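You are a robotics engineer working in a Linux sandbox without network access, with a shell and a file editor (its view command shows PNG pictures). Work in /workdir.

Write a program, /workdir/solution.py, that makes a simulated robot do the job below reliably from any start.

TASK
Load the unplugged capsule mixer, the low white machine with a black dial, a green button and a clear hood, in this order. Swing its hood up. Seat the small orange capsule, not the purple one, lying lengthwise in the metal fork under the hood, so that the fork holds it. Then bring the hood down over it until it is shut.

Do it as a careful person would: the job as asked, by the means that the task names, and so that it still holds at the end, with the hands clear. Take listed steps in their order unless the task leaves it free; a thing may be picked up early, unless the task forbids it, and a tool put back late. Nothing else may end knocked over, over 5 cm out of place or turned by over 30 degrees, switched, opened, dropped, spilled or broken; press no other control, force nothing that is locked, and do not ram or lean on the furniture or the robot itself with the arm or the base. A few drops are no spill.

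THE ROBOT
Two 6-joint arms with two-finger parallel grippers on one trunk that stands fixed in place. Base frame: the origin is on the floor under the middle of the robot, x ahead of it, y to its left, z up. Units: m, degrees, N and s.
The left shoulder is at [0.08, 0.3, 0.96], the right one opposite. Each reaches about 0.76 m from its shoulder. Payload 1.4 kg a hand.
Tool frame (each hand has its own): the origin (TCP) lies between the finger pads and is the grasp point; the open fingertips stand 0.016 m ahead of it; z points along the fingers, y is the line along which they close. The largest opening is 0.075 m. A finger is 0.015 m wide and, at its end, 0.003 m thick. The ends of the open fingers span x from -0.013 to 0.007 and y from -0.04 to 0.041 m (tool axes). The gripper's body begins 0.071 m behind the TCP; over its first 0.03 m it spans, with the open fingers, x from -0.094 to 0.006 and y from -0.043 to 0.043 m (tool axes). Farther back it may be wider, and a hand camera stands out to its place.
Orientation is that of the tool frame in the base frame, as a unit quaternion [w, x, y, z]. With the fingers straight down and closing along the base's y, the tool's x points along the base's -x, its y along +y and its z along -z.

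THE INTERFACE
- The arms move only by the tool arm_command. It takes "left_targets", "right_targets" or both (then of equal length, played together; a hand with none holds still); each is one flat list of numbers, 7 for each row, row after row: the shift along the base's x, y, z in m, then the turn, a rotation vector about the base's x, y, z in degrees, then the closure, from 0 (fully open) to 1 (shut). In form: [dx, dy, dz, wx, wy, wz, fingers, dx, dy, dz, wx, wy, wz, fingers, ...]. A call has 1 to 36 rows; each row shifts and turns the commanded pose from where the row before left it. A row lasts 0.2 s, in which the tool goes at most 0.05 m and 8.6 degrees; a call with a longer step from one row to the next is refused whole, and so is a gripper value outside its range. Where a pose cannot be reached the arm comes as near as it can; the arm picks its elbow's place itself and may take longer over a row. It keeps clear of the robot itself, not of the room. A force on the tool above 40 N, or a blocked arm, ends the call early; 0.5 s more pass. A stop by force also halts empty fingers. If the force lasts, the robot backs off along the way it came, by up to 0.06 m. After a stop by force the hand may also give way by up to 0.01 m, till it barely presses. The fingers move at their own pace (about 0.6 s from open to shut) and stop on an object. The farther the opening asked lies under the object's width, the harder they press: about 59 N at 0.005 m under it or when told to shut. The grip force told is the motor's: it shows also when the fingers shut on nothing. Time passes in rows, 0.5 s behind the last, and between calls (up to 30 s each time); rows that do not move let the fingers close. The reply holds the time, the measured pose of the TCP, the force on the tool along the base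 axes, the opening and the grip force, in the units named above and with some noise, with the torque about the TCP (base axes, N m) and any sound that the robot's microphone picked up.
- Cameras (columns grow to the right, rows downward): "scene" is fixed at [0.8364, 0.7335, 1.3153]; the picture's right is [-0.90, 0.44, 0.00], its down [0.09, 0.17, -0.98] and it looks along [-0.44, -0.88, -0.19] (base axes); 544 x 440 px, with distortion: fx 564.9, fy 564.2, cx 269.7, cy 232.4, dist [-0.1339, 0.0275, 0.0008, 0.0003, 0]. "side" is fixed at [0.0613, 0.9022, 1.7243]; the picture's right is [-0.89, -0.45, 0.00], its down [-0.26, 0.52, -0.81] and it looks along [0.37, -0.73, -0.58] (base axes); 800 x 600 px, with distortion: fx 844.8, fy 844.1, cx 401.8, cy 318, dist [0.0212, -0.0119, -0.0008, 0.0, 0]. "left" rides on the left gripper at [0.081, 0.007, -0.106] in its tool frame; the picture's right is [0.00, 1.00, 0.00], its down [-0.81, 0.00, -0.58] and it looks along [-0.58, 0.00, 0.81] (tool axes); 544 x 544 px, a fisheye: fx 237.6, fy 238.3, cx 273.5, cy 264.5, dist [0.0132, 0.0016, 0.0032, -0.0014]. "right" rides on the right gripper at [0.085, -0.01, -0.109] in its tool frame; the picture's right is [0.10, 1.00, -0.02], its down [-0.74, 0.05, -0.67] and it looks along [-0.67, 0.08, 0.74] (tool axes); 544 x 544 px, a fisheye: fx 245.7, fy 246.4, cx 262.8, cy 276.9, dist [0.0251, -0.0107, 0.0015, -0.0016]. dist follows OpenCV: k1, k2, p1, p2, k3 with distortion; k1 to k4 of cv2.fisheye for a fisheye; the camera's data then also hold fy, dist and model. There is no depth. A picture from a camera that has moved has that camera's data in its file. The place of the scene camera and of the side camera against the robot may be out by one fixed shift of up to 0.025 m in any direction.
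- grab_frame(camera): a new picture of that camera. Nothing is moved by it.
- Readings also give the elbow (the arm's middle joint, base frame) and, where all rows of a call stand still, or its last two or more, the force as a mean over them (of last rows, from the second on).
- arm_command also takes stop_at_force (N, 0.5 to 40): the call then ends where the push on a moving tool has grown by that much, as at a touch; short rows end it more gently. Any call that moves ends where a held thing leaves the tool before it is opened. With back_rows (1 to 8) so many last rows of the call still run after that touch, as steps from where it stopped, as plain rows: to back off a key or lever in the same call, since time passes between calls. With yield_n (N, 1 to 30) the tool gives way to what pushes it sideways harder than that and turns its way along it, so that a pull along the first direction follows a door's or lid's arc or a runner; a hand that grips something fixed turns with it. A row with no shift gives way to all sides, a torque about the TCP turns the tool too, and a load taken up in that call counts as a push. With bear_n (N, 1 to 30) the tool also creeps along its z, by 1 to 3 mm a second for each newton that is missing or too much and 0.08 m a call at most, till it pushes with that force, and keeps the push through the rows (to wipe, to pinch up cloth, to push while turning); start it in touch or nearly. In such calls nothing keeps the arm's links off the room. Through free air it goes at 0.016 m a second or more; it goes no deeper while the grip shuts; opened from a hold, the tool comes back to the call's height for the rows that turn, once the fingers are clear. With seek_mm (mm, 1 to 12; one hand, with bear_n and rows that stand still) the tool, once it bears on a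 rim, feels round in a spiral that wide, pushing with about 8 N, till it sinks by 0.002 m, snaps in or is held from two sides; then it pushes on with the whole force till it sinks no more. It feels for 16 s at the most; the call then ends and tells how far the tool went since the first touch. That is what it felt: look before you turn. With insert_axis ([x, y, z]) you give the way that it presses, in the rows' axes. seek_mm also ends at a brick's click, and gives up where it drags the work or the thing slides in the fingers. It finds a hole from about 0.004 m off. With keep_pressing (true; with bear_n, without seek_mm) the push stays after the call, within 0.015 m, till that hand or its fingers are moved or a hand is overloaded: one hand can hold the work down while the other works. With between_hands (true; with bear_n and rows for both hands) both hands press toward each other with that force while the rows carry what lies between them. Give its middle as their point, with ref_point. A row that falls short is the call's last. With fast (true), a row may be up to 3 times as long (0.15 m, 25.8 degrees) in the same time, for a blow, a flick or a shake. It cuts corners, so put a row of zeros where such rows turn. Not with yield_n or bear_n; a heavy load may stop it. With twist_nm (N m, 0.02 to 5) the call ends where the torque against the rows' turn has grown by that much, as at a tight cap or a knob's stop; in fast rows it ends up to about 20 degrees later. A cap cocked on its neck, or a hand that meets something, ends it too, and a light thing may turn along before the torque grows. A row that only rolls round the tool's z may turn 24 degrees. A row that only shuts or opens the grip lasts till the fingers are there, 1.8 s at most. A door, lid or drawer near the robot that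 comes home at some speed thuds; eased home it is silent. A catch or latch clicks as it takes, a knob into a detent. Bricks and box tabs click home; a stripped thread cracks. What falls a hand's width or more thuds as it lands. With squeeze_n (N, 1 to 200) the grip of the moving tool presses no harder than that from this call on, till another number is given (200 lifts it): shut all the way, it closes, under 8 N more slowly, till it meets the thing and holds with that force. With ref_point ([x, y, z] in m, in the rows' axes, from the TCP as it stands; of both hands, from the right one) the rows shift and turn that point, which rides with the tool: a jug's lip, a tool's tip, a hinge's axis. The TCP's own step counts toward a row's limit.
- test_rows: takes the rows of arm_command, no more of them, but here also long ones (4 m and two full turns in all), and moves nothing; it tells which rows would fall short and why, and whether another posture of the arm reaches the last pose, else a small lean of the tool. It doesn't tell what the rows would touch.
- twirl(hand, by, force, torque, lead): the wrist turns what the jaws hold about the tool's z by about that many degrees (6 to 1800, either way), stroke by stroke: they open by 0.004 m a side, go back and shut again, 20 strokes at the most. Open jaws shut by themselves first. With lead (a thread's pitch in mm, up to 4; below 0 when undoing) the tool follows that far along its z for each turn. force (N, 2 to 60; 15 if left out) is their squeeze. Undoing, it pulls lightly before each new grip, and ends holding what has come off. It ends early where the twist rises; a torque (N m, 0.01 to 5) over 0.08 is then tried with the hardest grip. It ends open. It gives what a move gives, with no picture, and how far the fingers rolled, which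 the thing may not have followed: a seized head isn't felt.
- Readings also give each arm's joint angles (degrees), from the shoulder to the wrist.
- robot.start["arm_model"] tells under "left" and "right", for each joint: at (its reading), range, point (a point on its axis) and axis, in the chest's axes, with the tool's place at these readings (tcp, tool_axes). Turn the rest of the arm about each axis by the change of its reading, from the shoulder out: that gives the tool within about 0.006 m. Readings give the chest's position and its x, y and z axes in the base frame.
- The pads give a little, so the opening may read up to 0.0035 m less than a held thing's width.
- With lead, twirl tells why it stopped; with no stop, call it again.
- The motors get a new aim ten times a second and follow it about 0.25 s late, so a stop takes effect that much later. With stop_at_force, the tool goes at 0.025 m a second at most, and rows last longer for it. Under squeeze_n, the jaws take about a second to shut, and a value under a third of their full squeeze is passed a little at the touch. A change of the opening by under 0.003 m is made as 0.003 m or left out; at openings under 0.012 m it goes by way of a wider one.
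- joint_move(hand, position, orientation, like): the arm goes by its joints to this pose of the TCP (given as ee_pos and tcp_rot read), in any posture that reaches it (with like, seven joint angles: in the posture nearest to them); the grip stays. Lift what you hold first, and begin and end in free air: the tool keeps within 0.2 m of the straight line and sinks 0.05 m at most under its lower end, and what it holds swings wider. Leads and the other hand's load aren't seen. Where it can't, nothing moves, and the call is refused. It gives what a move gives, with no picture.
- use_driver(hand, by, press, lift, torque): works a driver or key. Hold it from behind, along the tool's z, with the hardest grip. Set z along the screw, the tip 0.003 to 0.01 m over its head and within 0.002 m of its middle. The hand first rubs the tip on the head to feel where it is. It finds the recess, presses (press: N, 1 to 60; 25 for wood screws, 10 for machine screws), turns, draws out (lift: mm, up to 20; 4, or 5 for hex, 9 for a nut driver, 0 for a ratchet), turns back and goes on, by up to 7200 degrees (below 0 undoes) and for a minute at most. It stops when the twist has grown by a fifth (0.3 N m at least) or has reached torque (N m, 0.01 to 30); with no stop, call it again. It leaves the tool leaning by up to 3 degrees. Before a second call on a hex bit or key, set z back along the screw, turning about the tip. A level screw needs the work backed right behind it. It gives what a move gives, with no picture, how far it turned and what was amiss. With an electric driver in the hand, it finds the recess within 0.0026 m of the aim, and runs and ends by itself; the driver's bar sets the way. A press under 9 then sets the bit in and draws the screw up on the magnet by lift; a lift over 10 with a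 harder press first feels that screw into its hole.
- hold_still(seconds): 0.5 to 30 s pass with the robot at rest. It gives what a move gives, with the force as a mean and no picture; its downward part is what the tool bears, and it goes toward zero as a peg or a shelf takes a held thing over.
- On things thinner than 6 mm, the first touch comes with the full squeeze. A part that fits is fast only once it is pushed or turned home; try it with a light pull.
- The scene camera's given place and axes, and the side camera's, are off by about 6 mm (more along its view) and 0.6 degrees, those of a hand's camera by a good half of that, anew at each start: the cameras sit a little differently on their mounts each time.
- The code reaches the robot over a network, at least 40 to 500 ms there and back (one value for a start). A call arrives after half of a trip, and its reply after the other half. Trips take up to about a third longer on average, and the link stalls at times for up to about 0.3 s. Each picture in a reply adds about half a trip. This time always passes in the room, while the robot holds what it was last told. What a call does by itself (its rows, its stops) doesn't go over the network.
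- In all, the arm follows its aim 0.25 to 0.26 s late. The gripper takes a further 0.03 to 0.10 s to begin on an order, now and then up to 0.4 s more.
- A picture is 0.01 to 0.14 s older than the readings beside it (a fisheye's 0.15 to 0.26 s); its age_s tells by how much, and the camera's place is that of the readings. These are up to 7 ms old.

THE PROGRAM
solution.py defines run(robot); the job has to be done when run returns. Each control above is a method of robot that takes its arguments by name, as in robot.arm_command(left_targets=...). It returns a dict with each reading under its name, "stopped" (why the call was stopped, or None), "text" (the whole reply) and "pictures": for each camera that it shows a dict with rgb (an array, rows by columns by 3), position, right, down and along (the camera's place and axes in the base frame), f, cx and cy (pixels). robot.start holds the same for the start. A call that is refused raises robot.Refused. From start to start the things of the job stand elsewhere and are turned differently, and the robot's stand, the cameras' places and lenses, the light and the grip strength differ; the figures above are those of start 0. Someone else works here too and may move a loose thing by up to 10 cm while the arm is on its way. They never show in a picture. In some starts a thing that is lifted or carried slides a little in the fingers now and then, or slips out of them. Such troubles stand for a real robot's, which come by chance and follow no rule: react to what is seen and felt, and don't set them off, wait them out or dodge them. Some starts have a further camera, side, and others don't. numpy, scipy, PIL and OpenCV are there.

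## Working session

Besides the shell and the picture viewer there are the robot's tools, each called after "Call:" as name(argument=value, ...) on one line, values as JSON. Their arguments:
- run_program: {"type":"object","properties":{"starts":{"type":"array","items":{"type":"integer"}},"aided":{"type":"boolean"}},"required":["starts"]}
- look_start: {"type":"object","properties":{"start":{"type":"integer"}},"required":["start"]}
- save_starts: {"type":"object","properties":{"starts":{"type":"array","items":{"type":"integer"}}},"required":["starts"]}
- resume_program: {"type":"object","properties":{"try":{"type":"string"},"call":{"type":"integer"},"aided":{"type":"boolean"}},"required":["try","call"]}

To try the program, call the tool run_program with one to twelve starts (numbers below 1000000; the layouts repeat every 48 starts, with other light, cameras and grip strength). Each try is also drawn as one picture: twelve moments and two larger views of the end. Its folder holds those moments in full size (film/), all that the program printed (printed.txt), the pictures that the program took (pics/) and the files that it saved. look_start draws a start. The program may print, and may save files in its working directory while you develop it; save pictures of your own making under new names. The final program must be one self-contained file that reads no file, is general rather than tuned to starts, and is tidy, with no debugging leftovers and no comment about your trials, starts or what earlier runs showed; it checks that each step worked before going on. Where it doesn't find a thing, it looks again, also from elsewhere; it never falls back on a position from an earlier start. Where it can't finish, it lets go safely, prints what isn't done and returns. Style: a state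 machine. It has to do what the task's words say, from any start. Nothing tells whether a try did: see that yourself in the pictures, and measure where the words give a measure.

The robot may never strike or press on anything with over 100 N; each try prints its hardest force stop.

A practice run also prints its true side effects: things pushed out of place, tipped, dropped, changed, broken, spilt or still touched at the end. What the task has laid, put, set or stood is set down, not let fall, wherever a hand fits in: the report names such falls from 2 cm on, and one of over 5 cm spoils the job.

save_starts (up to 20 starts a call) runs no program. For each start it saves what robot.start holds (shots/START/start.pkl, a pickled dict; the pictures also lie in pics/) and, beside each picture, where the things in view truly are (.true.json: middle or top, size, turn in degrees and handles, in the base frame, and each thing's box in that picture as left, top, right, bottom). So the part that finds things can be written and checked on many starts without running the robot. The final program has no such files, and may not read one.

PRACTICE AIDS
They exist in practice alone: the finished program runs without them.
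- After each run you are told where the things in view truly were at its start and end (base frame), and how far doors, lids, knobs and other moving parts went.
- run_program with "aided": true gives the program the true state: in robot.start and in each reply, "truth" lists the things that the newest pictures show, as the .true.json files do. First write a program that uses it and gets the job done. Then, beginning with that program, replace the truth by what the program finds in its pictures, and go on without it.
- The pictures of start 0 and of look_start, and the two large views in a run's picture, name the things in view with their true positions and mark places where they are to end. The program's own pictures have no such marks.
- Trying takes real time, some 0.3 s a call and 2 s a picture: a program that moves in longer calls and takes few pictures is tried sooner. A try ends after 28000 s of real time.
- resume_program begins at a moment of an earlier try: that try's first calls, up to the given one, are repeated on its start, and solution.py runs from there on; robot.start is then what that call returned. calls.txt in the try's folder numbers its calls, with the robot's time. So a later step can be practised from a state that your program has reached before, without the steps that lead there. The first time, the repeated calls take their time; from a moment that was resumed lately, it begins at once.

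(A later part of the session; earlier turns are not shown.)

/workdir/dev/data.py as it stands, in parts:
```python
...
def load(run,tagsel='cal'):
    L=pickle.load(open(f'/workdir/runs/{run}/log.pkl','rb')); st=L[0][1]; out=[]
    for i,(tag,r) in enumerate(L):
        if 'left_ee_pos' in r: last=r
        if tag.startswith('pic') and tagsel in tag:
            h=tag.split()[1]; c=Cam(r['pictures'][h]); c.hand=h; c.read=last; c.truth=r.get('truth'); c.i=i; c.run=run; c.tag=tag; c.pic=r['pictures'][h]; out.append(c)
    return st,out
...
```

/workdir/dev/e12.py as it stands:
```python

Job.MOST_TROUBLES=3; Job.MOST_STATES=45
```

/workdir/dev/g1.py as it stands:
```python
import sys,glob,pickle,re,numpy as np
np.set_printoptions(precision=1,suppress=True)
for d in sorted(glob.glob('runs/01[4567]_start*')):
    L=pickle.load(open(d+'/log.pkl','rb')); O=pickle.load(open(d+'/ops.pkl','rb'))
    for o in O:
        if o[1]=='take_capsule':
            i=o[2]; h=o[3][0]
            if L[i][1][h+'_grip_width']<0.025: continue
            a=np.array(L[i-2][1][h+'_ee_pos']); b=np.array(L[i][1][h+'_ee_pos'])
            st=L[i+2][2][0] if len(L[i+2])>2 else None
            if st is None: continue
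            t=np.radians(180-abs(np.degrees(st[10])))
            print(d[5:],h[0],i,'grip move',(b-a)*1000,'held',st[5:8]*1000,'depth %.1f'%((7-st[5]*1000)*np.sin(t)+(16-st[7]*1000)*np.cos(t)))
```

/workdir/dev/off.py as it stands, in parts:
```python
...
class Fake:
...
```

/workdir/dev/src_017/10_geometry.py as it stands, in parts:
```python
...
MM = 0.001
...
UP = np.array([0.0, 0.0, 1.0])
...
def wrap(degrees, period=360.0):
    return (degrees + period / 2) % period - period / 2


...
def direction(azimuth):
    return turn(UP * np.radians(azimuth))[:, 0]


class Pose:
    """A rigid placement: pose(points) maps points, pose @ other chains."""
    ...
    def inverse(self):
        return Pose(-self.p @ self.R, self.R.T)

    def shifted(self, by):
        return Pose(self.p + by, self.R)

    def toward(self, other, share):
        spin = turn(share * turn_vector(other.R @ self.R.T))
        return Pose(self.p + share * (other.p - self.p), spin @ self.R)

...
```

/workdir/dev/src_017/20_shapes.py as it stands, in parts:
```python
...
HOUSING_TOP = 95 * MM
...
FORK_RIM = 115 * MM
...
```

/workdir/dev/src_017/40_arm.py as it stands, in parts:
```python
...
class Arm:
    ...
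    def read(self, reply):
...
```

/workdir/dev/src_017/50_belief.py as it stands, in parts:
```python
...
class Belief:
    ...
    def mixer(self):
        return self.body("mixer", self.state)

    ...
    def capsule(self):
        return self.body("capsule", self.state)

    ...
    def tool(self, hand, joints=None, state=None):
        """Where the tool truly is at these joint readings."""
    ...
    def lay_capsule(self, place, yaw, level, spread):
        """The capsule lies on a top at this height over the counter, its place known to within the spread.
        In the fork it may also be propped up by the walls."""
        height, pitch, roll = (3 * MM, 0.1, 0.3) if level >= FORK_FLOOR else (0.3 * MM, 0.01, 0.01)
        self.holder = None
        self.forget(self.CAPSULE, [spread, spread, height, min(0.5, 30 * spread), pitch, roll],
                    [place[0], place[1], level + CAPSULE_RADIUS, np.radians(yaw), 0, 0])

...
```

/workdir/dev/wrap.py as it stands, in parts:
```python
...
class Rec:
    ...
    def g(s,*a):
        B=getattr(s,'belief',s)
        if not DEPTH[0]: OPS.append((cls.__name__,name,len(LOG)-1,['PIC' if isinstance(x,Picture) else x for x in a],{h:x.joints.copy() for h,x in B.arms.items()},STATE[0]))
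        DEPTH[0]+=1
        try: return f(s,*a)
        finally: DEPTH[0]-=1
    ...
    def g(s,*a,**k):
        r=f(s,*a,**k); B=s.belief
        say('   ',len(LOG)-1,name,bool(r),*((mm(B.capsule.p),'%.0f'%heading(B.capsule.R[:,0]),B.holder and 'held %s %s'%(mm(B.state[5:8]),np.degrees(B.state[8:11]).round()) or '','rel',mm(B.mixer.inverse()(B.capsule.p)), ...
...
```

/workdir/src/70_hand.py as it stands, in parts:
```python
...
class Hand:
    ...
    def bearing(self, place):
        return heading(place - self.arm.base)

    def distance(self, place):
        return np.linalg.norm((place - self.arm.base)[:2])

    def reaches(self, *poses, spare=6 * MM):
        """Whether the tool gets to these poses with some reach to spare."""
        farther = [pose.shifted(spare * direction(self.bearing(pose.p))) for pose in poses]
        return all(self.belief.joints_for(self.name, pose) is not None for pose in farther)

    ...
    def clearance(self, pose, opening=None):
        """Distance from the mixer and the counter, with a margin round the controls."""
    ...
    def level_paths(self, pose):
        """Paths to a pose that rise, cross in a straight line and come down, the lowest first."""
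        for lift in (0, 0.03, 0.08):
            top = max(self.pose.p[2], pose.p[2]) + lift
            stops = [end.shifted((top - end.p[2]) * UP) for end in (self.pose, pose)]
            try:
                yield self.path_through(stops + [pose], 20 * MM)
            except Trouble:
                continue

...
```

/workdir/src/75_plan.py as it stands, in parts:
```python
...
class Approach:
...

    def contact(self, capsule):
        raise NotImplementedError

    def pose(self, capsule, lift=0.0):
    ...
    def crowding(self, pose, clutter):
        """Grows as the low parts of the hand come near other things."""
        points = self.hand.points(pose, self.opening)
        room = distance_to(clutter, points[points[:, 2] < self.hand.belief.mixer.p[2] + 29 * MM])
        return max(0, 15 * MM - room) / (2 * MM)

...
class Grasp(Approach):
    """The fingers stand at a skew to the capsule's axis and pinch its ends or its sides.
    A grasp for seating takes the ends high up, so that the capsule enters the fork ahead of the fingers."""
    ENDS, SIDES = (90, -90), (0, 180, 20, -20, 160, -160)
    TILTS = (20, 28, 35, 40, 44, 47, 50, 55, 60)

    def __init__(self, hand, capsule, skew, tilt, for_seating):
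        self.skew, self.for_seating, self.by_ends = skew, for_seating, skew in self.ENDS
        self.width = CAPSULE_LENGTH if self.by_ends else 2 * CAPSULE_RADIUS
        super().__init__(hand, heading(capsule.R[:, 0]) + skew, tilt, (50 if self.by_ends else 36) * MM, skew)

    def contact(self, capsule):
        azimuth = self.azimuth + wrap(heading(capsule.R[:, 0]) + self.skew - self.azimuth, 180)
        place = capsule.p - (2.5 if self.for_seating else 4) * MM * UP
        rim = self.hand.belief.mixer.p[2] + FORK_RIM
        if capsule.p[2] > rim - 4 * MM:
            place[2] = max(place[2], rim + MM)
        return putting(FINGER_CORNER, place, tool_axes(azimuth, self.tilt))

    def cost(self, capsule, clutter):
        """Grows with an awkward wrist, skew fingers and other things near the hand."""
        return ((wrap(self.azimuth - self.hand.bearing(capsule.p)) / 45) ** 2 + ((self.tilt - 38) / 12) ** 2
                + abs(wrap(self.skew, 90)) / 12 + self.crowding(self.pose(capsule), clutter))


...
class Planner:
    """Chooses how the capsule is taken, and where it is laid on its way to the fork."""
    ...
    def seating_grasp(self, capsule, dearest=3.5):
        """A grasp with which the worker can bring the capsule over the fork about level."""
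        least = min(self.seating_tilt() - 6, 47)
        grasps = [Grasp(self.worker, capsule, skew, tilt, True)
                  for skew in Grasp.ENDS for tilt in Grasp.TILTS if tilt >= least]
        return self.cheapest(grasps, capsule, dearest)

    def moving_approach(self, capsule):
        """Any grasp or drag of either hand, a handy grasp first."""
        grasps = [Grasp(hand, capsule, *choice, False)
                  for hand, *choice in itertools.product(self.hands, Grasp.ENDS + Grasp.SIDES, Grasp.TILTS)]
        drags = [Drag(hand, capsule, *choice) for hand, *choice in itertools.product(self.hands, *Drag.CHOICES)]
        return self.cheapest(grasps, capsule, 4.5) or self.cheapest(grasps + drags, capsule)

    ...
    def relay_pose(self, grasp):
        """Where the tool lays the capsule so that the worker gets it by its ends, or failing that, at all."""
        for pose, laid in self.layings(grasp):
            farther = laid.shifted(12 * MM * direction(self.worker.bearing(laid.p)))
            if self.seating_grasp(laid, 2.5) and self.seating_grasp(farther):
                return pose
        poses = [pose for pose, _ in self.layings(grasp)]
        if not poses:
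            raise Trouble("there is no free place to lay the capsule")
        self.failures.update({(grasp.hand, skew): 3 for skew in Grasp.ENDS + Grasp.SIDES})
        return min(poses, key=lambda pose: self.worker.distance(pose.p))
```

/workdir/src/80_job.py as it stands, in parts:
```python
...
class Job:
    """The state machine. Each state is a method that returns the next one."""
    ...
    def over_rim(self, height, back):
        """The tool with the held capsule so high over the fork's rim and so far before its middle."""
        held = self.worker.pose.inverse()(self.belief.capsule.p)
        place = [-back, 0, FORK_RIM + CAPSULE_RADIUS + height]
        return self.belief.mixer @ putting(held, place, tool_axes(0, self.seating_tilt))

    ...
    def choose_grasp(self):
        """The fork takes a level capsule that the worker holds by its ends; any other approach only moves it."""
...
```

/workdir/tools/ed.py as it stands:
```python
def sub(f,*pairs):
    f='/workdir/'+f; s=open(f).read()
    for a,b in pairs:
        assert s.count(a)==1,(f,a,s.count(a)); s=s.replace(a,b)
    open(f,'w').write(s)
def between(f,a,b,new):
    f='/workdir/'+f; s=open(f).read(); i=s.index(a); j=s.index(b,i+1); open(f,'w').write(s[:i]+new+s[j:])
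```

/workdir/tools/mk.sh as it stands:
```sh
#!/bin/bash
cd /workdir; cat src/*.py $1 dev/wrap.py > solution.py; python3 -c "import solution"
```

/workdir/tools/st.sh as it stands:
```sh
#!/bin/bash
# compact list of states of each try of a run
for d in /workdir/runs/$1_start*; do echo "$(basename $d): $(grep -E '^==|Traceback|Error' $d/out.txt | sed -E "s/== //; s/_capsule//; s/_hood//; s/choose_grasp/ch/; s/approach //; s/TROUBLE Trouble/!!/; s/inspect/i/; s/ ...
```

Call:
run_program(starts=[73,74,76,77,78,79,80,82], aided=true)

```text
start 73: the program ran to its end; ended at 336 s after 202 calls; force stops 0; side effects: none; picture: runs/018_start73/film.png
truly, at the start (base frame, m): mixer hood middle [0.653, 0.111, 0.997], turned to -0.0 degrees (shut 0.0, open 100.0); cement capsule middle [0.69, -0.174, 0.872], turned 161.0 degrees; mixer fork inside top [0.652, 0.111, 0.972], turned -91.0 degrees; cement capsule middle [0.551, -0.208, 0.872], turned -91.0 degrees; mixer time dial middle [0.541, 0.165, 0.911], turned to 0.0 degrees (shut 0.0, open 140.0); mixer start button middle [0.547, 0.053, 0.91], slid to -0.0 (shut 0.0, open 0.003); capsule mixer middle [0.651, 0.111, 0.915], turned -91.0 degrees; brace top drawer middle [0.687, -0.274, 0.73], slid to -0.0 (shut 0.0, open 0.36); mixer fork middle [0.655, 0.111, 0.972], slid to 0.0 (shut -0.005, open 0.005); root canal top drawer middle [0.695, 0.291, 0.73], slid to 0.0 (shut 0.0, open 0.36); composite syringe middle [0.736, 0.392, 0.872], turned -91.0 degrees; dappen dish middle [0.756, -0.31, 0.879], turned -91.0 degrees; brace third drawer middle [0.687, -0.274, 0.592], slid to 0.0 (shut 0.0, open 0.36); root canal third drawer middle [0.695, 0.291, 0.592], slid to 0.0 (shut 0.0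, open 0.36); rinse cup middle [0.825, -0.381, 0.905], turned -91.0 degrees; control vial middle [0.845, 0.339, 0.892], turned -91.0 degrees
truly, at the end (base frame, m): mixer hood middle [0.653, 0.111, 0.997], turned to -0.0 degrees (shut 0.0, open 100.0); cement capsule middle [0.654, 0.111, 0.979], turned -90.0 degrees; mixer fork inside top [0.652, 0.111, 0.972], turned -91.0 degrees; mixer time dial middle [0.541, 0.165, 0.911], turned to 0.0 degrees (shut 0.0, open 140.0); cement capsule middle [0.551, -0.208, 0.872], turned -91.0 degrees; mixer fork middle [0.656, 0.111, 0.972], slid to 0.0 (shut -0.005, open 0.005); mixer start button middle [0.547, 0.053, 0.911], slid to -0.0 (shut 0.0, open 0.003); capsule mixer middle [0.651, 0.111, 0.915], turned -91.0 degrees; composite syringe middle [0.736, 0.392, 0.872], turned -91.0 degrees; dappen dish middle [0.756, -0.31, 0.879], turned -91.0 degrees
truly, parts that move: mixer hood turns from 0 (shut) to 100 (open) degrees: -0 at the start, -0 to 88.6 on the way, -0 at the end; mixer time dial turns from 0 (shut) to 140 (open) degrees: 0 at the start, 0 to 0 on the way, 0 at the end; mixer start button slides from 0 (shut) to 3 (open) mm: -0 at the start, -0 to -0 on the way, -0 at the end; brace top drawer slides from 0 (shut) to 360 (open) mm: -0 at the start, -0 to -0 on the way, -0 at the end; mixer fork slides from -5 (shut) to 5 (open) mm: 0 at the start, -0.1 to 0.2 on the way, 0 at the end; root canal top drawer slides from 0 (shut) to 360 (open) mm: 0 at the start, 0 to 0 on the way, 0 at the end; brace third drawer slides from 0 (shut) to 360 (open) mm: 0 at the start, 0 to 0 on the way, 0 at the end; root canal third drawer slides from 0 (shut) to 360 (open) mm: 0 at the start, 0 to 0 on the way, 0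 at the end
drop mode 1 [-107.  -55.  140.]
seat_capsule: held back (injected)
The capsule is seated and the hood is shut.

start 74: the program ran to its end; ended at 291 s after 193 calls; force stops 0; side effects: none; picture: runs/018_start74/film.png
truly, at the start (base frame, m): mixer hood middle [0.612, 0.238, 0.99], turned to -0.0 degrees (shut 0.0, open 100.0); cement capsule middle [0.652, -0.132, 0.864], turned 135.0 degrees; mixer fork inside top [0.611, 0.238, 0.964], turned -83.0 degrees; mixer time dial middle [0.494, 0.276, 0.903], turned to 0.0 degrees (shut 0.0, open 140.0); mixer start button middle [0.515, 0.166, 0.903], slid to -0.0 (shut 0.0, open 0.003); capsule mixer middle [0.61, 0.238, 0.907], turned -83.0 degrees; mixer fork middle [0.615, 0.238, 0.964], slid to 0.0 (shut -0.005, open 0.005); cement capsule middle [0.699, -0.24, 0.864], turned -83.0 degrees; root canal top drawer middle [0.63, 0.421, 0.723], slid to 0.0 (shut 0.0, open 0.36); composite syringe middle [0.657, 0.527, 0.864], turned -83.0 degrees; brace top drawer middle [0.697, -0.14, 0.723], slid to -0.0 (shut 0.0, open 0.36); capsule mixer cord middle [0.779, 0.276, 0.88]; dappen dish middle [0.77, -0.166, 0.871], turned -83.0 degrees; root canal third drawer middle [0.63, 0.421, 0.584], slid to 0.0 (shut 0.0, open 0.36); control vial middle [0.773, 0.489, 0.884], turned -83.0 degrees; rinse cup middle [0.841, -0.339, 0.897], turned -83.0 degrees
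truly, at the end (base frame, m): mixer hood middle [0.612, 0.238, 0.99], turned to -0.0 degrees (shut 0.0, open 100.0); cement capsule middle [0.612, 0.237, 0.972], turned 97.0 degrees; mixer fork inside top [0.611, 0.238, 0.964], turned -83.0 degrees; mixer time dial middle [0.494, 0.277, 0.903], turned to 0.0 degrees (shut 0.0, open 140.0); mixer start button middle [0.515, 0.166, 0.903], slid to -0.0 (shut 0.0, open 0.003); mixer fork middle [0.615, 0.238, 0.964], slid to -0.0 (shut -0.005, open 0.005); capsule mixer middle [0.61, 0.238, 0.907], turned -83.0 degrees; cement capsule middle [0.699, -0.24, 0.864], turned -83.0 degrees; composite syringe middle [0.657, 0.527, 0.864], turned -83.0 degrees
truly, parts that move: mixer hood turns from 0 (shut) to 100 (open) degrees: -0 at the start, -0 to 90.2 on the way, -0 at the end; mixer time dial turns from 0 (shut) to 140 (open) degrees: 0 at the start, 0 to 0 on the way, 0 at the end; mixer start button slides from 0 (shut) to 3 (open) mm: -0 at the start, -0 to -0 on the way, -0 at the end; mixer fork slides from -5 (shut) to 5 (open) mm: 0 at the start, -0.1 to 0.1 on the way, -0 at the end; root canal top drawer slides from 0 (shut) to 360 (open) mm: 0 at the start, 0 to 0 on the way, 0 at the end; brace top drawer slides from 0 (shut) to 360 (open) mm: -0 at the start, -0 to -0 on the way, -0 at the end; root canal third drawer slides from 0 (shut) to 360 (open) mm: 0 at the start, 0 to 0 on the way, 0 at the end; spore incubator power switch turns from -25 (shut) to 25 (open) degrees: -25 at the start, -25 to -25 on the way, -25 at the end
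drop mode 1 [-58.   0. 203.]
seat_capsule: held back (injected)
The capsule is seated and the hood is shut.

start 76: the program ran to its end; ended at 488 s after 271 calls; force stops 0; side effects: capsule on the floor; capsule was dropped, not set down; picture: runs/018_start76/film.png
truly, at the start (base frame, m): mixer hood middle [0.633, 0.061, 1.0], turned to -0.0 degrees (shut 0.0, open 100.0); cement capsule middle [0.617, -0.304, 0.874], turned 31.0 degrees; mixer fork inside top [0.632, 0.061, 0.974], turned -92.0 degrees; mixer time dial middle [0.522, 0.117, 0.913], turned to 0.0 degrees (shut 0.0, open 140.0); cement capsule middle [0.647, -0.449, 0.874], turned -92.0 degrees; brace top drawer middle [0.661, -0.325, 0.732], slid to -0.0 (shut 0.0, open 0.36); mixer start button middle [0.527, 0.004, 0.913], slid to -0.0 (shut 0.0, open 0.003); root canal top drawer middle [0.678, 0.24, 0.732], slid to 0.0 (shut 0.0, open 0.36); composite syringe middle [0.721, 0.341, 0.874], turned -92.0 degrees; capsule mixer middle [0.631, 0.061, 0.917], turned -92.0 degrees; dappen dish middle [0.729, -0.362, 0.881], turned -92.0 degrees; mixer fork middle [0.636, 0.061, 0.974], slid to 0.0 (shut -0.005, open 0.005); brace third drawer middle [0.661, -0.325, 0.594], slid to 0.0 (shut 0.0, open 0.36); root canal third drawer middle [0.678, 0.24, 0.594], slid to 0.0 (shut 0.0, open 0.36); rinse cup middle [0.797, -0.434, 0.907], turned -92.0 degrees; composite test block middle [0.822, -0.285, 0.875], turned -87.0 degrees
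truly, at the end (base frame, m): mixer hood middle [0.734, 0.058, 1.04], turned to 85.9 degrees (shut 0.0, open 100.0); cement capsule middle [0.549, 0.1, 0.014], turned 165.0 degrees; mixer fork inside top [0.632, 0.061, 0.974], turned -92.0 degrees; mixer time dial middle [0.522, 0.117, 0.913], turned to 0.0 degrees (shut 0.0, open 140.0); mixer fork middle [0.636, 0.061, 0.974], slid to 0.0 (shut -0.005, open 0.005); mixer start button middle [0.526, 0.005, 0.913], slid to -0.0 (shut 0.0, open 0.003); cement capsule middle [0.647, -0.449, 0.874], turned -92.0 degrees; capsule mixer middle [0.631, 0.061, 0.917], turned -92.0 degrees; composite syringe middle [0.721, 0.341, 0.874], turned -92.0 degrees; dappen dish middle [0.729, -0.362, 0.881], turned -92.0 degrees
truly, parts that move: mixer hood turns from 0 (shut) to 100 (open) degrees: -0 at the start, -0 to 86.7 on the way, 85.9 at the end; mixer time dial turns from 0 (shut) to 140 (open) degrees: 0 at the start, 0 to 0 on the way, 0 at the end; brace top drawer slides from 0 (shut) to 360 (open) mm: -0 at the start, -0 to -0 on the way, -0 at the end; mixer start button slides from 0 (shut) to 3 (open) mm: -0 at the start, -0 to -0 on the way, -0 at the end; root canal top drawer slides from 0 (shut) to 360 (open) mm: 0 at the start, 0 to 0 on the way, 0 at the end; mixer fork slides from -5 (shut) to 5 (open) mm: 0 at the start, 0 to 0 on the way, 0 at the end; brace third drawer slides from 0 (shut) to 360 (open) mm: 0 at the start, 0 to 0 on the way, 0 at the end; root canal third drawer slides from 0 (shut) to 360 (open) mm: 0 at the start, 0 to 0 on the way, 0 at the end
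drop mode 1 [-103.  -37.  141.]
seat_capsule: held back (injected)
locate_capsule: the orange capsule is not to be seen
locate_capsule: the orange capsule is not to be seen
locate_capsule: the orange capsule is not to be seen
locate_capsule: the orange capsule is not to be seen
locate_capsule: the orange capsule is not to be seen
Not done: seat the capsule, shut the hood.

start 77: the program ran to its end; ended at 269 s after 156 calls; force stops 0; side effects: none; picture: runs/018_start77/film.png
truly, at the start (base frame, m): mixer hood middle [0.592, 0.185, 0.988], turned to -0.0 degrees (shut 0.0, open 100.0); cement capsule middle [0.57, -0.087, 0.862], turned 31.0 degrees; mixer fork inside top [0.591, 0.185, 0.962], turned -85.0 degrees; mixer time dial middle [0.475, 0.228, 0.901], turned to 0.0 degrees (shut 0.0, open 140.0); cement capsule middle [0.573, -0.138, 0.862], turned -85.0 degrees; mixer start button middle [0.492, 0.117, 0.901], slid to -0.0 (shut 0.0, open 0.003); capsule mixer middle [0.59, 0.185, 0.905], turned -85.0 degrees; mixer fork middle [0.594, 0.186, 0.962], slid to 0.0 (shut -0.005, open 0.005); brace top drawer middle [0.663, -0.195, 0.72], slid to -0.0 (shut 0.0, open 0.36); dappen dish middle [0.735, -0.224, 0.869], turned -85.0 degrees; root canal top drawer middle [0.616, 0.368, 0.72], slid to 0.0 (shut 0.0, open 0.36); composite syringe middle [0.647, 0.473, 0.862], turned -85.0 degrees; rinse cup middle [0.811, -0.288, 0.895], turned -85.0 degrees; rinse cup middle [0.8, -0.399, 0.895], turned -85.0 degrees; brace third drawer middle [0.663, -0.195, 0.582], slid to 0.0 (shut 0.0, open 0.36); root canal third drawer middle [0.616, 0.368, 0.582], slid to 0.0 (shut 0.0, open 0.36)
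truly, at the end (base frame, m): mixer hood middle [0.592, 0.185, 0.988], turned to -0.0 degrees (shut 0.0, open 100.0); cement capsule middle [0.59, 0.186, 0.97], turned 94.0 degrees; mixer fork inside top [0.591, 0.185, 0.962], turned -85.0 degrees; mixer time dial middle [0.475, 0.228, 0.901], turned to 0.0 degrees (shut 0.0, open 140.0); mixer fork middle [0.594, 0.186, 0.962], slid to 0.0 (shut -0.005, open 0.005); mixer start button middle [0.492, 0.117, 0.901], slid to -0.0 (shut 0.0, open 0.003); capsule mixer middle [0.59, 0.185, 0.905], turned -85.0 degrees; cement capsule middle [0.573, -0.138, 0.862], turned -85.0 degrees; composite syringe middle [0.647, 0.473, 0.862], turned -85.0 degrees; dappen dish middle [0.735, -0.224, 0.869], turned -85.0 degrees
truly, parts that move: mixer hood turns from 0 (shut) to 100 (open) degrees: -0 at the start, -0 to 89.6 on the way, -0 at the end; mixer time dial turns from 0 (shut) to 140 (open) degrees: 0 at the start, 0 to 0 on the way, 0 at the end; mixer start button slides from 0 (shut) to 3 (open) mm: -0 at the start, -0 to -0 on the way, -0 at the end; mixer fork slides from -5 (shut) to 5 (open) mm: 0 at the start, -0.2 to 0.1 on the way, 0 at the end; brace top drawer slides from 0 (shut) to 360 (open) mm: -0 at the start, -0 to -0 on the way, -0 at the end; root canal top drawer slides from 0 (shut) to 360 (open) mm: 0 at the start, 0 to 0 on the way, 0 at the end; brace third drawer slides from 0 (shut) to 360 (open) mm: 0 at the start, 0 to 0 on the way, 0 at the end; root canal third drawer slides from 0 (shut) to 360 (open) mm: 0 at the start, 0 to 0 on the way, 0 at the end
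drop mode 2 [ -65. -106.  150.]
seat_capsule: held back (injected)
The capsule is seated and the hood is shut.

start 78: the program ran to its end; ended at 215 s after 137 calls; force stops 0; side effects: none; picture: runs/018_start78/film.png
truly, at the start (base frame, m): mixer hood middle [0.652, 0.14, 0.993], turned to -0.0 degrees (shut 0.0, open 100.0); cement capsule middle [0.626, -0.202, 0.867], turned 114.0 degrees; mixer fork inside top [0.651, 0.14, 0.967], turned -90.0 degrees; mixer time dial middle [0.539, 0.192, 0.906], turned to 0.0 degrees (shut 0.0, open 140.0); mixer start button middle [0.548, 0.08, 0.906], slid to -0.0 (shut 0.0, open 0.003); cement capsule middle [0.682, -0.273, 0.867], turned -90.0 degrees; capsule mixer middle [0.65, 0.14, 0.91], turned -90.0 degrees; mixer fork middle [0.655, 0.14, 0.968], slid to 0.0 (shut -0.005, open 0.005); brace top drawer middle [0.692, -0.245, 0.726], slid to -0.0 (shut 0.0, open 0.36); root canal top drawer middle [0.692, 0.32, 0.726], slid to 0.0 (shut 0.0, open 0.36); dappen dish middle [0.762, -0.28, 0.874], turned -90.0 degrees; brace third drawer middle [0.692, -0.245, 0.588], slid to 0.0 (shut 0.0, open 0.36); root canal third drawer middle [0.692, 0.32, 0.588], slid to 0.0 (shut 0.0, open 0.36); rinse cup middle [0.832, -0.35, 0.901], turned -90.0 degrees; rinse cup middle [0.812, -0.46, 0.901], turned -90.0 degrees; control vial middle [0.841, 0.37, 0.889], turned -90.0 degrees
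truly, at the end (base frame, m): mixer hood middle [0.758, 0.14, 1.031], turned to 89.8 degrees (shut 0.0, open 100.0); cement capsule middle [0.629, 0.14, 0.962], turned 84.0 degrees; mixer fork inside top [0.652, 0.14, 0.967], turned -90.0 degrees; mixer time dial middle [0.539, 0.192, 0.906], turned to 0.0 degrees (shut 0.0, open 140.0); mixer start button middle [0.548, 0.08, 0.906], slid to -0.0 (shut 0.0, open 0.003); mixer fork middle [0.655, 0.14, 0.968], slid to 0.0 (shut -0.005, open 0.005); capsule mixer middle [0.651, 0.14, 0.91], turned -90.0 degrees; cement capsule middle [0.682, -0.273, 0.867], turned -90.0 degrees; composite syringe middle [0.731, 0.422, 0.868], turned -90.0 degrees; dappen dish middle [0.762, -0.28, 0.874], turned -90.0 degrees
truly, parts that move: mixer hood turns from 0 (shut) to 100 (open) degrees: -0 at the start, -0 to 90.4 on the way, 89.8 at the end; mixer time dial turns from 0 (shut) to 140 (open) degrees: 0 at the start, 0 to 0 on the way, 0 at the end; mixer start button slides from 0 (shut) to 3 (open) mm: -0 at the start, -0 to -0 on the way, -0 at the end; mixer fork slides from -5 (shut) to 5 (open) mm: 0 at the start, 0 to 0 on the way, 0 at the end; brace top drawer slides from 0 (shut) to 360 (open) mm: -0 at the start, -0 to -0 on the way, -0 at the end; root canal top drawer slides from 0 (shut) to 360 (open) mm: 0 at the start, 0 to 0 on the way, 0 at the end; brace third drawer slides from 0 (shut) to 360 (open) mm: 0 at the start, 0 to 0 on the way, 0 at the end; root canal third drawer slides from 0 (shut) to 360 (open) mm: 0 at the start, 0 to 0 on the way, 0 at the end
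drop mode 3 [-30.   0. 139.]
seat_capsule: held back (injected)
choose_grasp: no hand gets at the capsule
choose_grasp: no hand gets at the capsule
choose_grasp: no hand gets at the capsule
choose_grasp: no hand gets at the capsule
choose_grasp: no hand gets at the capsule
Not done: seat the capsule, shut the hood.

start 79: the program ran to its end; ended at 256 s after 160 calls; force stops 0; side effects: none; picture: runs/018_start79/film.png
truly, at the start (base frame, m): mixer hood middle [0.616, 0.013, 0.995], turned to -0.0 degrees (shut 0.0, open 100.0); cement capsule middle [0.615, -0.16, 0.869], turned 122.0 degrees; mixer fork inside top [0.616, 0.013, 0.969], turned -97.0 degrees; cement capsule middle [0.602, -0.358, 0.869], turned -97.0 degrees; mixer time dial middle [0.51, 0.078, 0.908], turned to 0.0 degrees (shut 0.0, open 140.0); brace top drawer middle [0.611, -0.374, 0.728], slid to -0.0 (shut 0.0, open 0.36); mixer start button middle [0.505, -0.035, 0.908], slid to -0.0 (shut 0.0, open 0.003); dappen dish middle [0.676, -0.417, 0.876], turned -97.0 degrees; composite syringe middle [0.728, 0.284, 0.87], turned -97.0 degrees; root canal top drawer middle [0.677, 0.187, 0.728], slid to 0.0 (shut 0.0, open 0.36); capsule mixer middle [0.615, 0.013, 0.912], turned -97.0 degrees; brace third drawer middle [0.611, -0.374, 0.59], slid to 0.0 (shut 0.0, open 0.36); mixer fork middle [0.619, 0.013, 0.97], slid to 0.0 (shut -0.005, open 0.005); composite test block middle [0.775, -0.348, 0.87], turned -92.0 degrees; rinse cup middle [0.738, -0.495, 0.903], turned -97.0 degrees; composite test block middle [0.786, -0.249, 0.87], turned -92.0 degrees
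truly, at the end (base frame, m): mixer hood middle [0.616, 0.013, 0.995], turned to -0.0 degrees (shut 0.0, open 100.0); cement capsule middle [0.615, 0.016, 0.977], turned 83.0 degrees; mixer fork inside top [0.616, 0.013, 0.969], turned -97.0 degrees; mixer time dial middle [0.51, 0.078, 0.908], turned to 0.0 degrees (shut 0.0, open 140.0); cement capsule middle [0.602, -0.358, 0.869], turned -97.0 degrees; mixer start button middle [0.506, -0.034, 0.908], slid to -0.0 (shut 0.0, open 0.003); mixer fork middle [0.619, 0.013, 0.97], slid to 0.0 (shut -0.005, open 0.005); dappen dish middle [0.676, -0.417, 0.876], turned -97.0 degrees; capsule mixer middle [0.615, 0.013, 0.912], turned -97.0 degrees; composite syringe middle [0.728, 0.284, 0.87], turned -97.0 degrees
truly, parts that move: mixer hood turns from 0 (shut) to 100 (open) degrees: -0 at the start, -0 to 85.7 on the way, -0 at the end; mixer time dial turns from 0 (shut) to 140 (open) degrees: 0 at the start, 0 to 0 on the way, 0 at the end; brace top drawer slides from 0 (shut) to 360 (open) mm: -0 at the start, -0 to -0 on the way, -0 at the end; mixer start button slides from 0 (shut) to 3 (open) mm: -0 at the start, -0 to -0 on the way, -0 at the end; root canal top drawer slides from 0 (shut) to 360 (open) mm: 0 at the start, 0 to 0 on the way, 0 at the end; brace third drawer slides from 0 (shut) to 360 (open) mm: 0 at the start, 0 to 0 on the way, 0 at the end; mixer fork slides from -5 (shut) to 5 (open) mm: 0 at the start, 0 to 0.4 on the way, 0 at the end; spore incubator power switch turns from -25 (shut) to 25 (open) degrees: -25 at the start, -25 to -25 on the way, -25 at the end
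drop mode 3 [-30.   2. 138.]
seat_capsule: held back (injected)
The capsule is seated and the hood is shut.

start 80: the program ran to its end; ended at 290 s after 195 calls; force stops 0; side effects: none; picture: runs/018_start80/film.png
truly, at the start (base frame, m): mixer hood middle [0.657, 0.232, 1.001], turned to -0.0 degrees (shut 0.0, open 100.0); cement capsule middle [0.611, -0.316, 0.875], turned 156.0 degrees; mixer fork inside top [0.656, 0.232, 0.975], turned -97.0 degrees; mixer time dial middle [0.551, 0.298, 0.914], turned to 0.0 degrees (shut 0.0, open 140.0); mixer start button middle [0.545, 0.185, 0.914], slid to -0.0 (shut 0.0, open 0.003); cement capsule middle [0.625, -0.267, 0.875], turned -97.0 degrees; capsule mixer middle [0.655, 0.232, 0.918], turned -97.0 degrees; mixer fork middle [0.659, 0.232, 0.976], slid to 0.0 (shut -0.005, open 0.005); brace top drawer middle [0.649, -0.155, 0.734], slid to -0.0 (shut 0.0, open 0.36); dappen dish middle [0.714, -0.198, 0.882], turned -97.0 degrees; rinse cup middle [0.742, -0.383, 0.909], turned -97.0 degrees; root canal top drawer middle [0.718, 0.406, 0.734], slid to 0.0 (shut 0.0, open 0.36); rinse cup middle [0.775, -0.276, 0.909], turned -97.0 degrees; brace third drawer middle [0.649, -0.155, 0.596], slid to 0.0 (shut 0.0, open 0.36); composite syringe middle [0.769, 0.502, 0.876], turned -97.0 degrees; root canal third drawer middle [0.718, 0.406, 0.596], slid to 0.0 (shut 0.0, open 0.36)
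truly, at the end (base frame, m): mixer hood middle [0.657, 0.232, 1.001], turned to -0.0 degrees (shut 0.0, open 100.0); cement capsule middle [0.656, 0.233, 0.983], turned -97.0 degrees; mixer fork inside top [0.656, 0.232, 0.975], turned -97.0 degrees; mixer time dial middle [0.551, 0.298, 0.914], turned to 0.0 degrees (shut 0.0, open 140.0); mixer start button middle [0.545, 0.185, 0.914], slid to -0.0 (shut 0.0, open 0.003); mixer fork middle [0.659, 0.232, 0.976], slid to 0.0 (shut -0.005, open 0.005); capsule mixer middle [0.655, 0.232, 0.918], turned -97.0 degrees; cement capsule middle [0.625, -0.267, 0.875], turned -97.0 degrees; dappen dish middle [0.714, -0.198, 0.882], turned -97.0 degrees; rinse cup middle [0.742, -0.383, 0.909], turned -97.0 degrees
truly, parts that move: mixer hood turns from 0 (shut) to 100 (open) degrees: -0 at the start, -0 to 89.4 on the way, -0 at the end; mixer time dial turns from 0 (shut) to 140 (open) degrees: 0 at the start, 0 to 0 on the way, 0 at the end; mixer start button slides from 0 (shut) to 3 (open) mm: -0 at the start, -0 to -0 on the way, -0 at the end; mixer fork slides from -5 (shut) to 5 (open) mm: 0 at the start, -0.1 to 0.1 on the way, 0 at the end; brace top drawer slides from 0 (shut) to 360 (open) mm: -0 at the start, -0 to -0 on the way, -0 at the end; root canal top drawer slides from 0 (shut) to 360 (open) mm: 0 at the start, 0 to 0 on the way, 0 at the end; brace third drawer slides from 0 (shut) to 360 (open) mm: 0 at the start, 0 to 0 on the way, 0 at the end; root canal third drawer slides from 0 (shut) to 360 (open) mm: 0 at the start, 0 to 0 on the way, 0 at the end
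drop mode 2 [-103. -150.  156.]
seat_capsule: held back (injected)
The capsule is seated and the hood is shut.

start 82: the program ran to its end; ended at 236 s after 136 calls; force stops 0; side effects: none; picture: runs/018_start82/film.png
truly, at the start (base frame, m): mixer hood middle [0.659, 0.105, 0.995], turned to -0.0 degrees (shut 0.0, open 100.0); cement capsule middle [0.592, -0.119, 0.869], turned 65.0 degrees; mixer fork inside top [0.658, 0.105, 0.969], turned -95.0 degrees; mixer time dial middle [0.55, 0.166, 0.908], turned to 0.0 degrees (shut 0.0, open 140.0); cement capsule middle [0.654, -0.328, 0.869], turned -95.0 degrees; mixer start button middle [0.55, 0.054, 0.908], slid to -0.0 (shut 0.0, open 0.003); brace top drawer middle [0.668, -0.282, 0.728], slid to -0.0 (shut 0.0, open 0.36); capsule mixer middle [0.657, 0.105, 0.912], turned -95.0 degrees; dappen dish middle [0.735, -0.322, 0.876], turned -95.0 degrees; mixer fork middle [0.662, 0.105, 0.97], slid to 0.0 (shut -0.005, open 0.005); root canal top drawer middle [0.713, 0.282, 0.728], slid to 0.0 (shut 0.0, open 0.36); composite syringe middle [0.76, 0.38, 0.87], turned -95.0 degrees; brace third drawer middle [0.668, -0.282, 0.59], slid to 0.0 (shut 0.0, open 0.36); rinse cup middle [0.799, -0.397, 0.903], turned -95.0 degrees; rinse cup middle [0.77, -0.505, 0.903], turned -95.0 degrees; root canal third drawer middle [0.713, 0.282, 0.59], slid to 0.0 (shut 0.0, open 0.36)
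truly, at the end (base frame, m): mixer hood middle [0.761, 0.097, 1.035], turned to 86.8 degrees (shut 0.0, open 100.0); cement capsule middle [0.636, 0.103, 0.964], turned 92.0 degrees; mixer fork inside top [0.658, 0.105, 0.969], turned -95.0 degrees; mixer time dial middle [0.551, 0.166, 0.908], turned to 0.0 degrees (shut 0.0, open 140.0); mixer start button middle [0.55, 0.054, 0.908], slid to -0.0 (shut 0.0, open 0.003); cement capsule middle [0.654, -0.328, 0.869], turned -95.0 degrees; mixer fork middle [0.662, 0.105, 0.97], slid to -0.0 (shut -0.005, open 0.005); capsule mixer middle [0.657, 0.106, 0.912], turned -95.0 degrees; dappen dish middle [0.735, -0.322, 0.876], turned -95.0 degrees; composite syringe middle [0.76, 0.38, 0.87], turned -95.0 degrees
truly, parts that move: mixer hood turns from 0 (shut) to 100 (open) degrees: -0 at the start, -0 to 87.2 on the way, 86.8 at the end; mixer time dial turns from 0 (shut) to 140 (open) degrees: 0 at the start, 0 to 0 on the way, 0 at the end; mixer start button slides from 0 (shut) to 3 (open) mm: -0 at the start, -0 to -0 on the way, -0 at the end; brace top drawer slides from 0 (shut) to 360 (open) mm: -0 at the start, -0 to -0 on the way, -0 at the end; mixer fork slides from -5 (shut) to 5 (open) mm: 0 at the start, 0 to 0 on the way, -0 at the end; root canal top drawer slides from 0 (shut) to 360 (open) mm: 0 at the start, 0 to 0 on the way, 0 at the end; brace third drawer slides from 0 (shut) to 360 (open) mm: 0 at the start, 0 to 0 on the way, 0 at the end; root canal third drawer slides from 0 (shut) to 360 (open) mm: 0 at the start, 0 to 0 on the way, 0 at the end
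drop mode 3 [-29.  -2. 144.]
seat_capsule: held back (injected)
choose_grasp: no hand gets at the capsule
choose_grasp: no hand gets at the capsule
choose_grasp: no hand gets at the capsule
choose_grasp: no hand gets at the capsule
choose_grasp: no hand gets at the capsule
Not done: seat the capsule, shut the hood.
```

```bash
cd /workdir && tools/st.sh 018 | cut -c1-260; python3 - <<'EOF'
import sys; sys.path.insert(0,'tools')
from ed import *
sub('src/75_plan.py',('''        rim = self.hand.belief.mixer.p[2] + FORK_RIM
        if capsule.p[2] > rim - 4 * MM:
            place[2] = max(place[2], rim + MM)
''','''        mixer = self.hand.belief.mixer
        x, y, z = mixer.inverse()(capsule.p)
        if z > FORK_RIM - 4 * MM:
            place[2] = max(place[2], mixer.p[2] + FORK_RIM + MM)
        elif z > HOUSING_TOP and abs(y) < 45 * MM:
            place -= np.clip(x + 28 * MM, 0, 5 * MM) * mixer.R[:, 0]
'''),
('''    def contact(self, capsule):
        azimuth = self''','''    def contact(self, capsule):
        """At a capsule in or before the fork, the fingers stay over its rim or short of its front wall."""
        azimuth = self'''))
EOF
cat > dev/g4.py <<'EOF'
exec(open('/workdir/dev/off.py').read())
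def at(run,i):
    L=pickle.load(open(f'/workdir/runs/{run}/log.pkl','rb')); J=Job(Fake(L[0][1]))
    for e in L[:i+1]:
        if 'left_ee_pos' in e[1]:
            for a in J.belief.arms.values(): a.read(e[1])
        if e[0].startswith('pic') and len(e)>2: J.belief.state,J.belief.covariance,J.belief.holder=e[2]
    J.worker,J.helper=sorted(J.hands,key=lambda h:h.distance(J.belief.mixer.p)); J.planner=Planner(J.belief,J.worker,J.helper)
    return J
def index(run,state,n=0):
    T=open(f'/workdir/runs/{run}/out.txt').read().split('\n'); k=[j for j,l in enumerate(T) if l.startswith('== '+state)][n]
    while T[k].startswith('==') or '!!' in T[k]: k-=1
    return int(T[k].split()[0])
if __name__=='__main__':
  for s in (73,74,76,77,78,79,80,82):
    run=f'018_start{s}'; J=at(run,index(run,'seat_capsule')); h=J.worker
    J.grasp=Grasp(h,J.belief.capsule,90,round(180-abs(np.degrees(J.belief.state[10]))),True)
    pose=J.over_rim(.033,.06); print(s,J.seating_tilt,'goal clr %.0f'%(h.clearance(pose)*1000),[ (len(p),round(1000*min(h.clearance(J.belief.tool(h.name,q)) for q in p))) for p in h.level_paths(pose)])
  for s in (78,82):
    run=f'018_start{s}'; J=at(run,index(run,'choose_grasp',-1)); J.choose_grasp(); g=J.grasp; print(g.hand.name,g.tilt,g.skew,g.for_seating,J.belief.mixer.inverse()(J.belief.capsule.p))
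EOF
OMP_NUM_THREADS=1 python3 dev/g4.py
```

```text
018_start73: OPEN (r (90 0) 47 az 11)|drag|locate|(r 180 40 az -12)|pick|relay|(l 90 47 az -36)|pick|seat|!!(held back (injected))|recover|i|locate|(l 90 47 az -13)| DONE
018_start74: OPEN (r -90 44 az 46)|(r (90 0) 47 az 13)|drag|locate|(r 90 40 az 30)|pick|relay|(l 90 40 az 19)|pick|seat|!!(held back (injected))|recover|i|locate|(l -90 40 az 2)| DONE
018_start76: OPEN (r 0 40 az 29)|(r 0 40 az 33)|pick|relay|(l -90 47 az -55)|pick|seat|!!(held back (injected))|recover|i|locate|!!(the orange capsule is not to be seen)|recover|i|locate|!!(the orange capsule is not to be seen)|recover|i|locate|!!(the orange c
018_start77: OPEN (l -90 47 az -59)|pick|seat|!!(held back (injected))|recover|i|locate|(l -90 40 az 19)| DONE
018_start78: OPEN (r 90 40 az 32)|(r -90 40 az 22)|pick|relay|(l -90 47 az -2)|pick|seat|!!(held back (injected))|recover|i|locate|!!(no hand gets at the capsule)|recover|i|locate|!!(no hand gets at the capsule)|recover|i|locate|!!(no hand gets at the capsule)
018_start79: OPEN (r 90 40 az 37)|pick|relay|(l 90 47 az -27)|pick|seat|!!(held back (injected))|recover|i|locate|(l -90 47 az -11)| DONE
018_start80: OPEN (r 20 35 az -4)|pick|relay|(l 90 44 az -41)|pick|seat|!!(held back (injected))|recover|i|locate|(r 0 44 az 58)|pick|relay|(l 90 44 az -39)| DONE
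018_start82: OPEN (r -90 40 az -25)|pick|relay|(l -90 47 az -3)|pick|seat|!!(held back (injected))|recover|i|locate|!!(no hand gets at the capsule)|recover|i|locate|!!(no hand gets at the capsule)|recover|i|locate|!!(no hand gets at the capsule)|recover|i|loca
73 52 goal clr 999 []
74 40 goal clr 981 []
76 56 goal clr 1015 []
77 38 goal clr 1008 []
78 56 goal clr 56 []
79 56 goal clr 56 []
80 48 goal clr 1004 []
82 54 goal clr 58 []Traceback (most recent call last):
  File "/workdir/dev/g4.py", line 20, in <module>
    run=f'018_start{s}'; J=at(run,index(run,'choose_grasp',-1)); J.choose_grasp(); g=J.grasp; print(g.hand.name,g.tilt,g.skew,g.for_seating,J.belief.mixer.inverse()(J.belief.capsule.p))
                                                                 ~~~~~~~~~~~~~~^^
  File "/workdir/src/80_job.py", line 218, in choose_grasp
    raise Trouble("no hand gets at the capsule")
Trouble: no hand gets at the capsule
```

```bash
cd /workdir && cat > dev/g5.py <<'EOF'
__name__='x'; exec(open('/workdir/dev/g4.py').read())
for s in (78,82):
    run=f'018_start{s}'; J=at(run,index(run,'choose_grasp',-1)); B=J.belief
    for x in (-19,-22,-26):
      for yaw in (0,8,20,45,90):
        B.lay_capsule(B.mixer([x*MM-16*MM*abs(np.sin(np.radians(yaw))),0,0]),np.degrees(B.state[3])+90+yaw,HOUSING_TOP,.001)
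        try: J.choose_grasp(); g=J.grasp; print((g.hand.name[0],g.tilt,g.skew,g.for_seating),end=' ')
        except Trouble: print('--',end=' ')
      print()
for s in (78,79,82):
    run=f'018_start{s}'; J=at(run,index(run,'seat_capsule')); h=J.worker
    J.grasp=Grasp(h,J.belief.capsule,90,round(180-abs(np.degrees(J.belief.state[10]))),True)
    pose=J.over_rim(.033,.06); up=h.pose.shifted((pose.p[2]-h.pose.p[2])*UP)
    print(s,[h.reaches(Pose(up.p,up.toward(pose,k).R),spare=0) for k in (0,.4,.7,1)],[h.reaches(up.toward(pose,k),spare=0) for k in (0,.2,.4,.6,.8)])
EOF
OMP_NUM_THREADS=1 python3 dev/g5.py
```

```text
('l', 47, -90, True) ('l', 55, -90, True) -- ('l', 60, -160, False) ('l', 44, 180, False) 
('l', 47, -90, True) ('l', 47, -90, True) -- ('l', 44, -160, False) ('l', 44, 180, False) 
('l', 47, -90, True) ('l', 47, -90, True) ('l', 60, -90, False) ('l', 50, 180, False) ('l', 44, 180, False) 
('l', 47, -90, True) ('l', 55, -90, True) -- ('l', 60, -160, False) ('l', 44, 180, False) 
('l', 47, -90, True) ('l', 47, -90, True) -- ('l', 44, -160, False) ('l', 44, 180, False) 
('l', 47, -90, True) ('l', 47, -90, True) ('l', 55, -90, True) ('l', 47, 180, False) ('l', 44, 180, False) 
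78 [False, False, False, True] [False, False, True, True, True]
79 [False, False, False, False] [False, False, True, True, True]
82 [False, False, False, True] [False, False, True, True, True]
```

```bash
cd /workdir && python3 - <<'EOF'
import sys; sys.path.insert(0,'tools')
from ed import *
sub('src/70_hand.py',('''        """Paths to a pose that rise, cross in a straight line and come down, the lowest first."""
        for lift in (0, 0.03, 0.08):
            top = max(self.pose.p[2], pose.p[2]) + lift
            stops = [end.shifted((top - end.p[2]) * UP) for end in (self.pose, pose)]
''','''        """Paths to a pose that rise, cross in a straight line and come down, the lowest and least drawn-in first."""
        for lift, inward in itertools.product((0, 0.03, 0.08), (0, 0.025, 0.05)):
            top = max(self.pose.p[2], pose.p[2]) + lift
            stops = [end.shifted((top - end.p[2]) * UP - inward * direction(self.bearing(end.p)))
                     for end in (self.pose, pose)]
'''))
sub('src/75_plan.py',
('''    ENDS, SIDES = (90, -90), (0, 180, 20, -20, 160, -160)
''','''    SKEWS = (90, -90, 78, -78, 102, -102, 0, 180, 20, -20, 160, -160)
'''),
('skew, for_seating, skew in self.ENDS','skew, for_seating, abs(wrap(skew, 180)) > 45'),
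('for skew in Grasp.ENDS for','for skew in (90, -90) for'),
('self.hands, Grasp.ENDS + Grasp.SIDES,','self.hands, Grasp.SKEWS,'),
('in Grasp.ENDS + Grasp.SIDES}','in Grasp.SKEWS}'),
('''        return ((wrap(self.azimuth - self.hand.bearing(capsule.p)) / 45) ** 2 + ((self.tilt - 38) / 12) ** 2
                + abs(wrap(self.skew, 90)) / 12 + self.crowding(self.pose(capsule), clutter))
''','''        wrist = (wrap(self.azimuth - self.hand.bearing(capsule.p)) / 45) ** 2 + ((self.tilt - 38) / 12) ** 2
        skewness = abs(wrap(self.skew, 90)) / (4 if self.by_ends else 12)
        return wrist + skewness + self.crowding(self.pose(capsule), clutter)
'''))
EOF
cat >> dev/g5.py <<'EOF'
    print([(len(p),round(1000*min(h.clearance(J.belief.tool(h.name,q)) for q in p)),round(1000*min(J.belief.mixer.inverse()(J.belief.tool(h.name,q).p)[0] for q in p))) for p in h.level_paths(pose)])
EOF
OMP_NUM_THREADS=1 python3 dev/g5.py; grep -n "ENDS\|SIDES" src/*.py dev/k4.py; tools/mk.sh dev/e12.py
```

```text
('l', 47, -90, True) ('l', 55, -90, True) ('l', 47, -102, False) ('l', 60, -160, False) ('l', 44, 180, False) 
('l', 47, -90, True) ('l', 47, -90, True) ('l', 47, -102, False) ('l', 44, -160, False) ('l', 44, 180, False) 
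('l', 47, -90, True) ('l', 47, -90, True) ('l', 47, -102, False) ('l', 50, 180, False) ('l', 44, 180, False) 
('l', 47, -90, True) ('l', 55, -90, True) ('l', 47, -102, False) ('l', 60, -160, False) ('l', 44, 180, False) 
('l', 47, -90, True) ('l', 47, -90, True) ('l', 47, -102, False) ('l', 44, -160, False) ('l', 44, 180, False) 
('l', 47, -90, True) ('l', 47, -90, True) ('l', 55, -90, True) ('l', 47, 180, False) ('l', 44, 180, False) 
78 [False, False, False, True] [False, False, True, True, True]
[(19, 36, -147), (20, 37, -147)]
79 [False, False, False, False] [False, False, True, True, True]
[(19, 32, -144), (20, 32, -144)]
82 [False, False, False, True] [False, False, True, True, True]
[(19, 38, -150), (21, 38, -150)]
```

```bash
cd /workdir && python3 - <<'EOF'
import sys; sys.path.insert(0,'tools')
from ed import *
sub('src/70_hand.py',('''        """Paths to a pose that rise, cross in a straight line and come down, the lowest and least drawn-in first."""
        for lift, inward in itertools.product((0, 0.03, 0.08), (0, 0.025, 0.05)):
            top = max(self.pose.p[2], pose.p[2]) + lift
            stops = [end.shifted((top - end.p[2]) * UP - inward * direction(self.bearing(end.p)))
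                     for end in (self.pose, pose)]
''','''        """Paths to a pose that rise, cross in a straight line and come down, the lowest first."""
        for lift in (0, 0.03, 0.08):
            top = max(self.pose.p[2], pose.p[2]) + lift
            stops = [end.shifted((top - end.p[2]) * UP) for end in (self.pose, pose)]
'''))
EOF
tools/mk.sh dev/e12.py; awk 'length>120{print FILENAME": "FNR": "length}' src/*.py; for s in 73 74 77 79 80; do echo "$s: $(awk '/^== /{f=($2=="pick_capsule")} f&&/grip 0/' runs/018_start$s/out.txt | wc -l) grips, $(grep -c '== pick' runs/018_start$s/out.txt) picks, $(awk '/^== /{f=($2=="leave_capsule")} f&&/grip 0/' runs/018_start$s/out.txt | wc -l) jams"; done; sed -i 's/01\[4567\]/018/' dev/g1.py; python3 dev/g1.py | awk '$2=="l"{printf "%s ",$NF}'
```

```text
src/60_sight.py: 154: 121
73: 4 grips, 3 picks, 3 jams
74: 3 grips, 3 picks, 0 jams
77: 4 grips, 2 picks, 2 jams
79: 4 grips, 3 picks, 0 jams
80: 4 grips, 4 picks, 0 jams
-1009.0 3.0 -1009.0 2.2 -1009.0 -1009.0 2.9 2.4 2.2 2.8 -1009.0 2.1 0.1 
```

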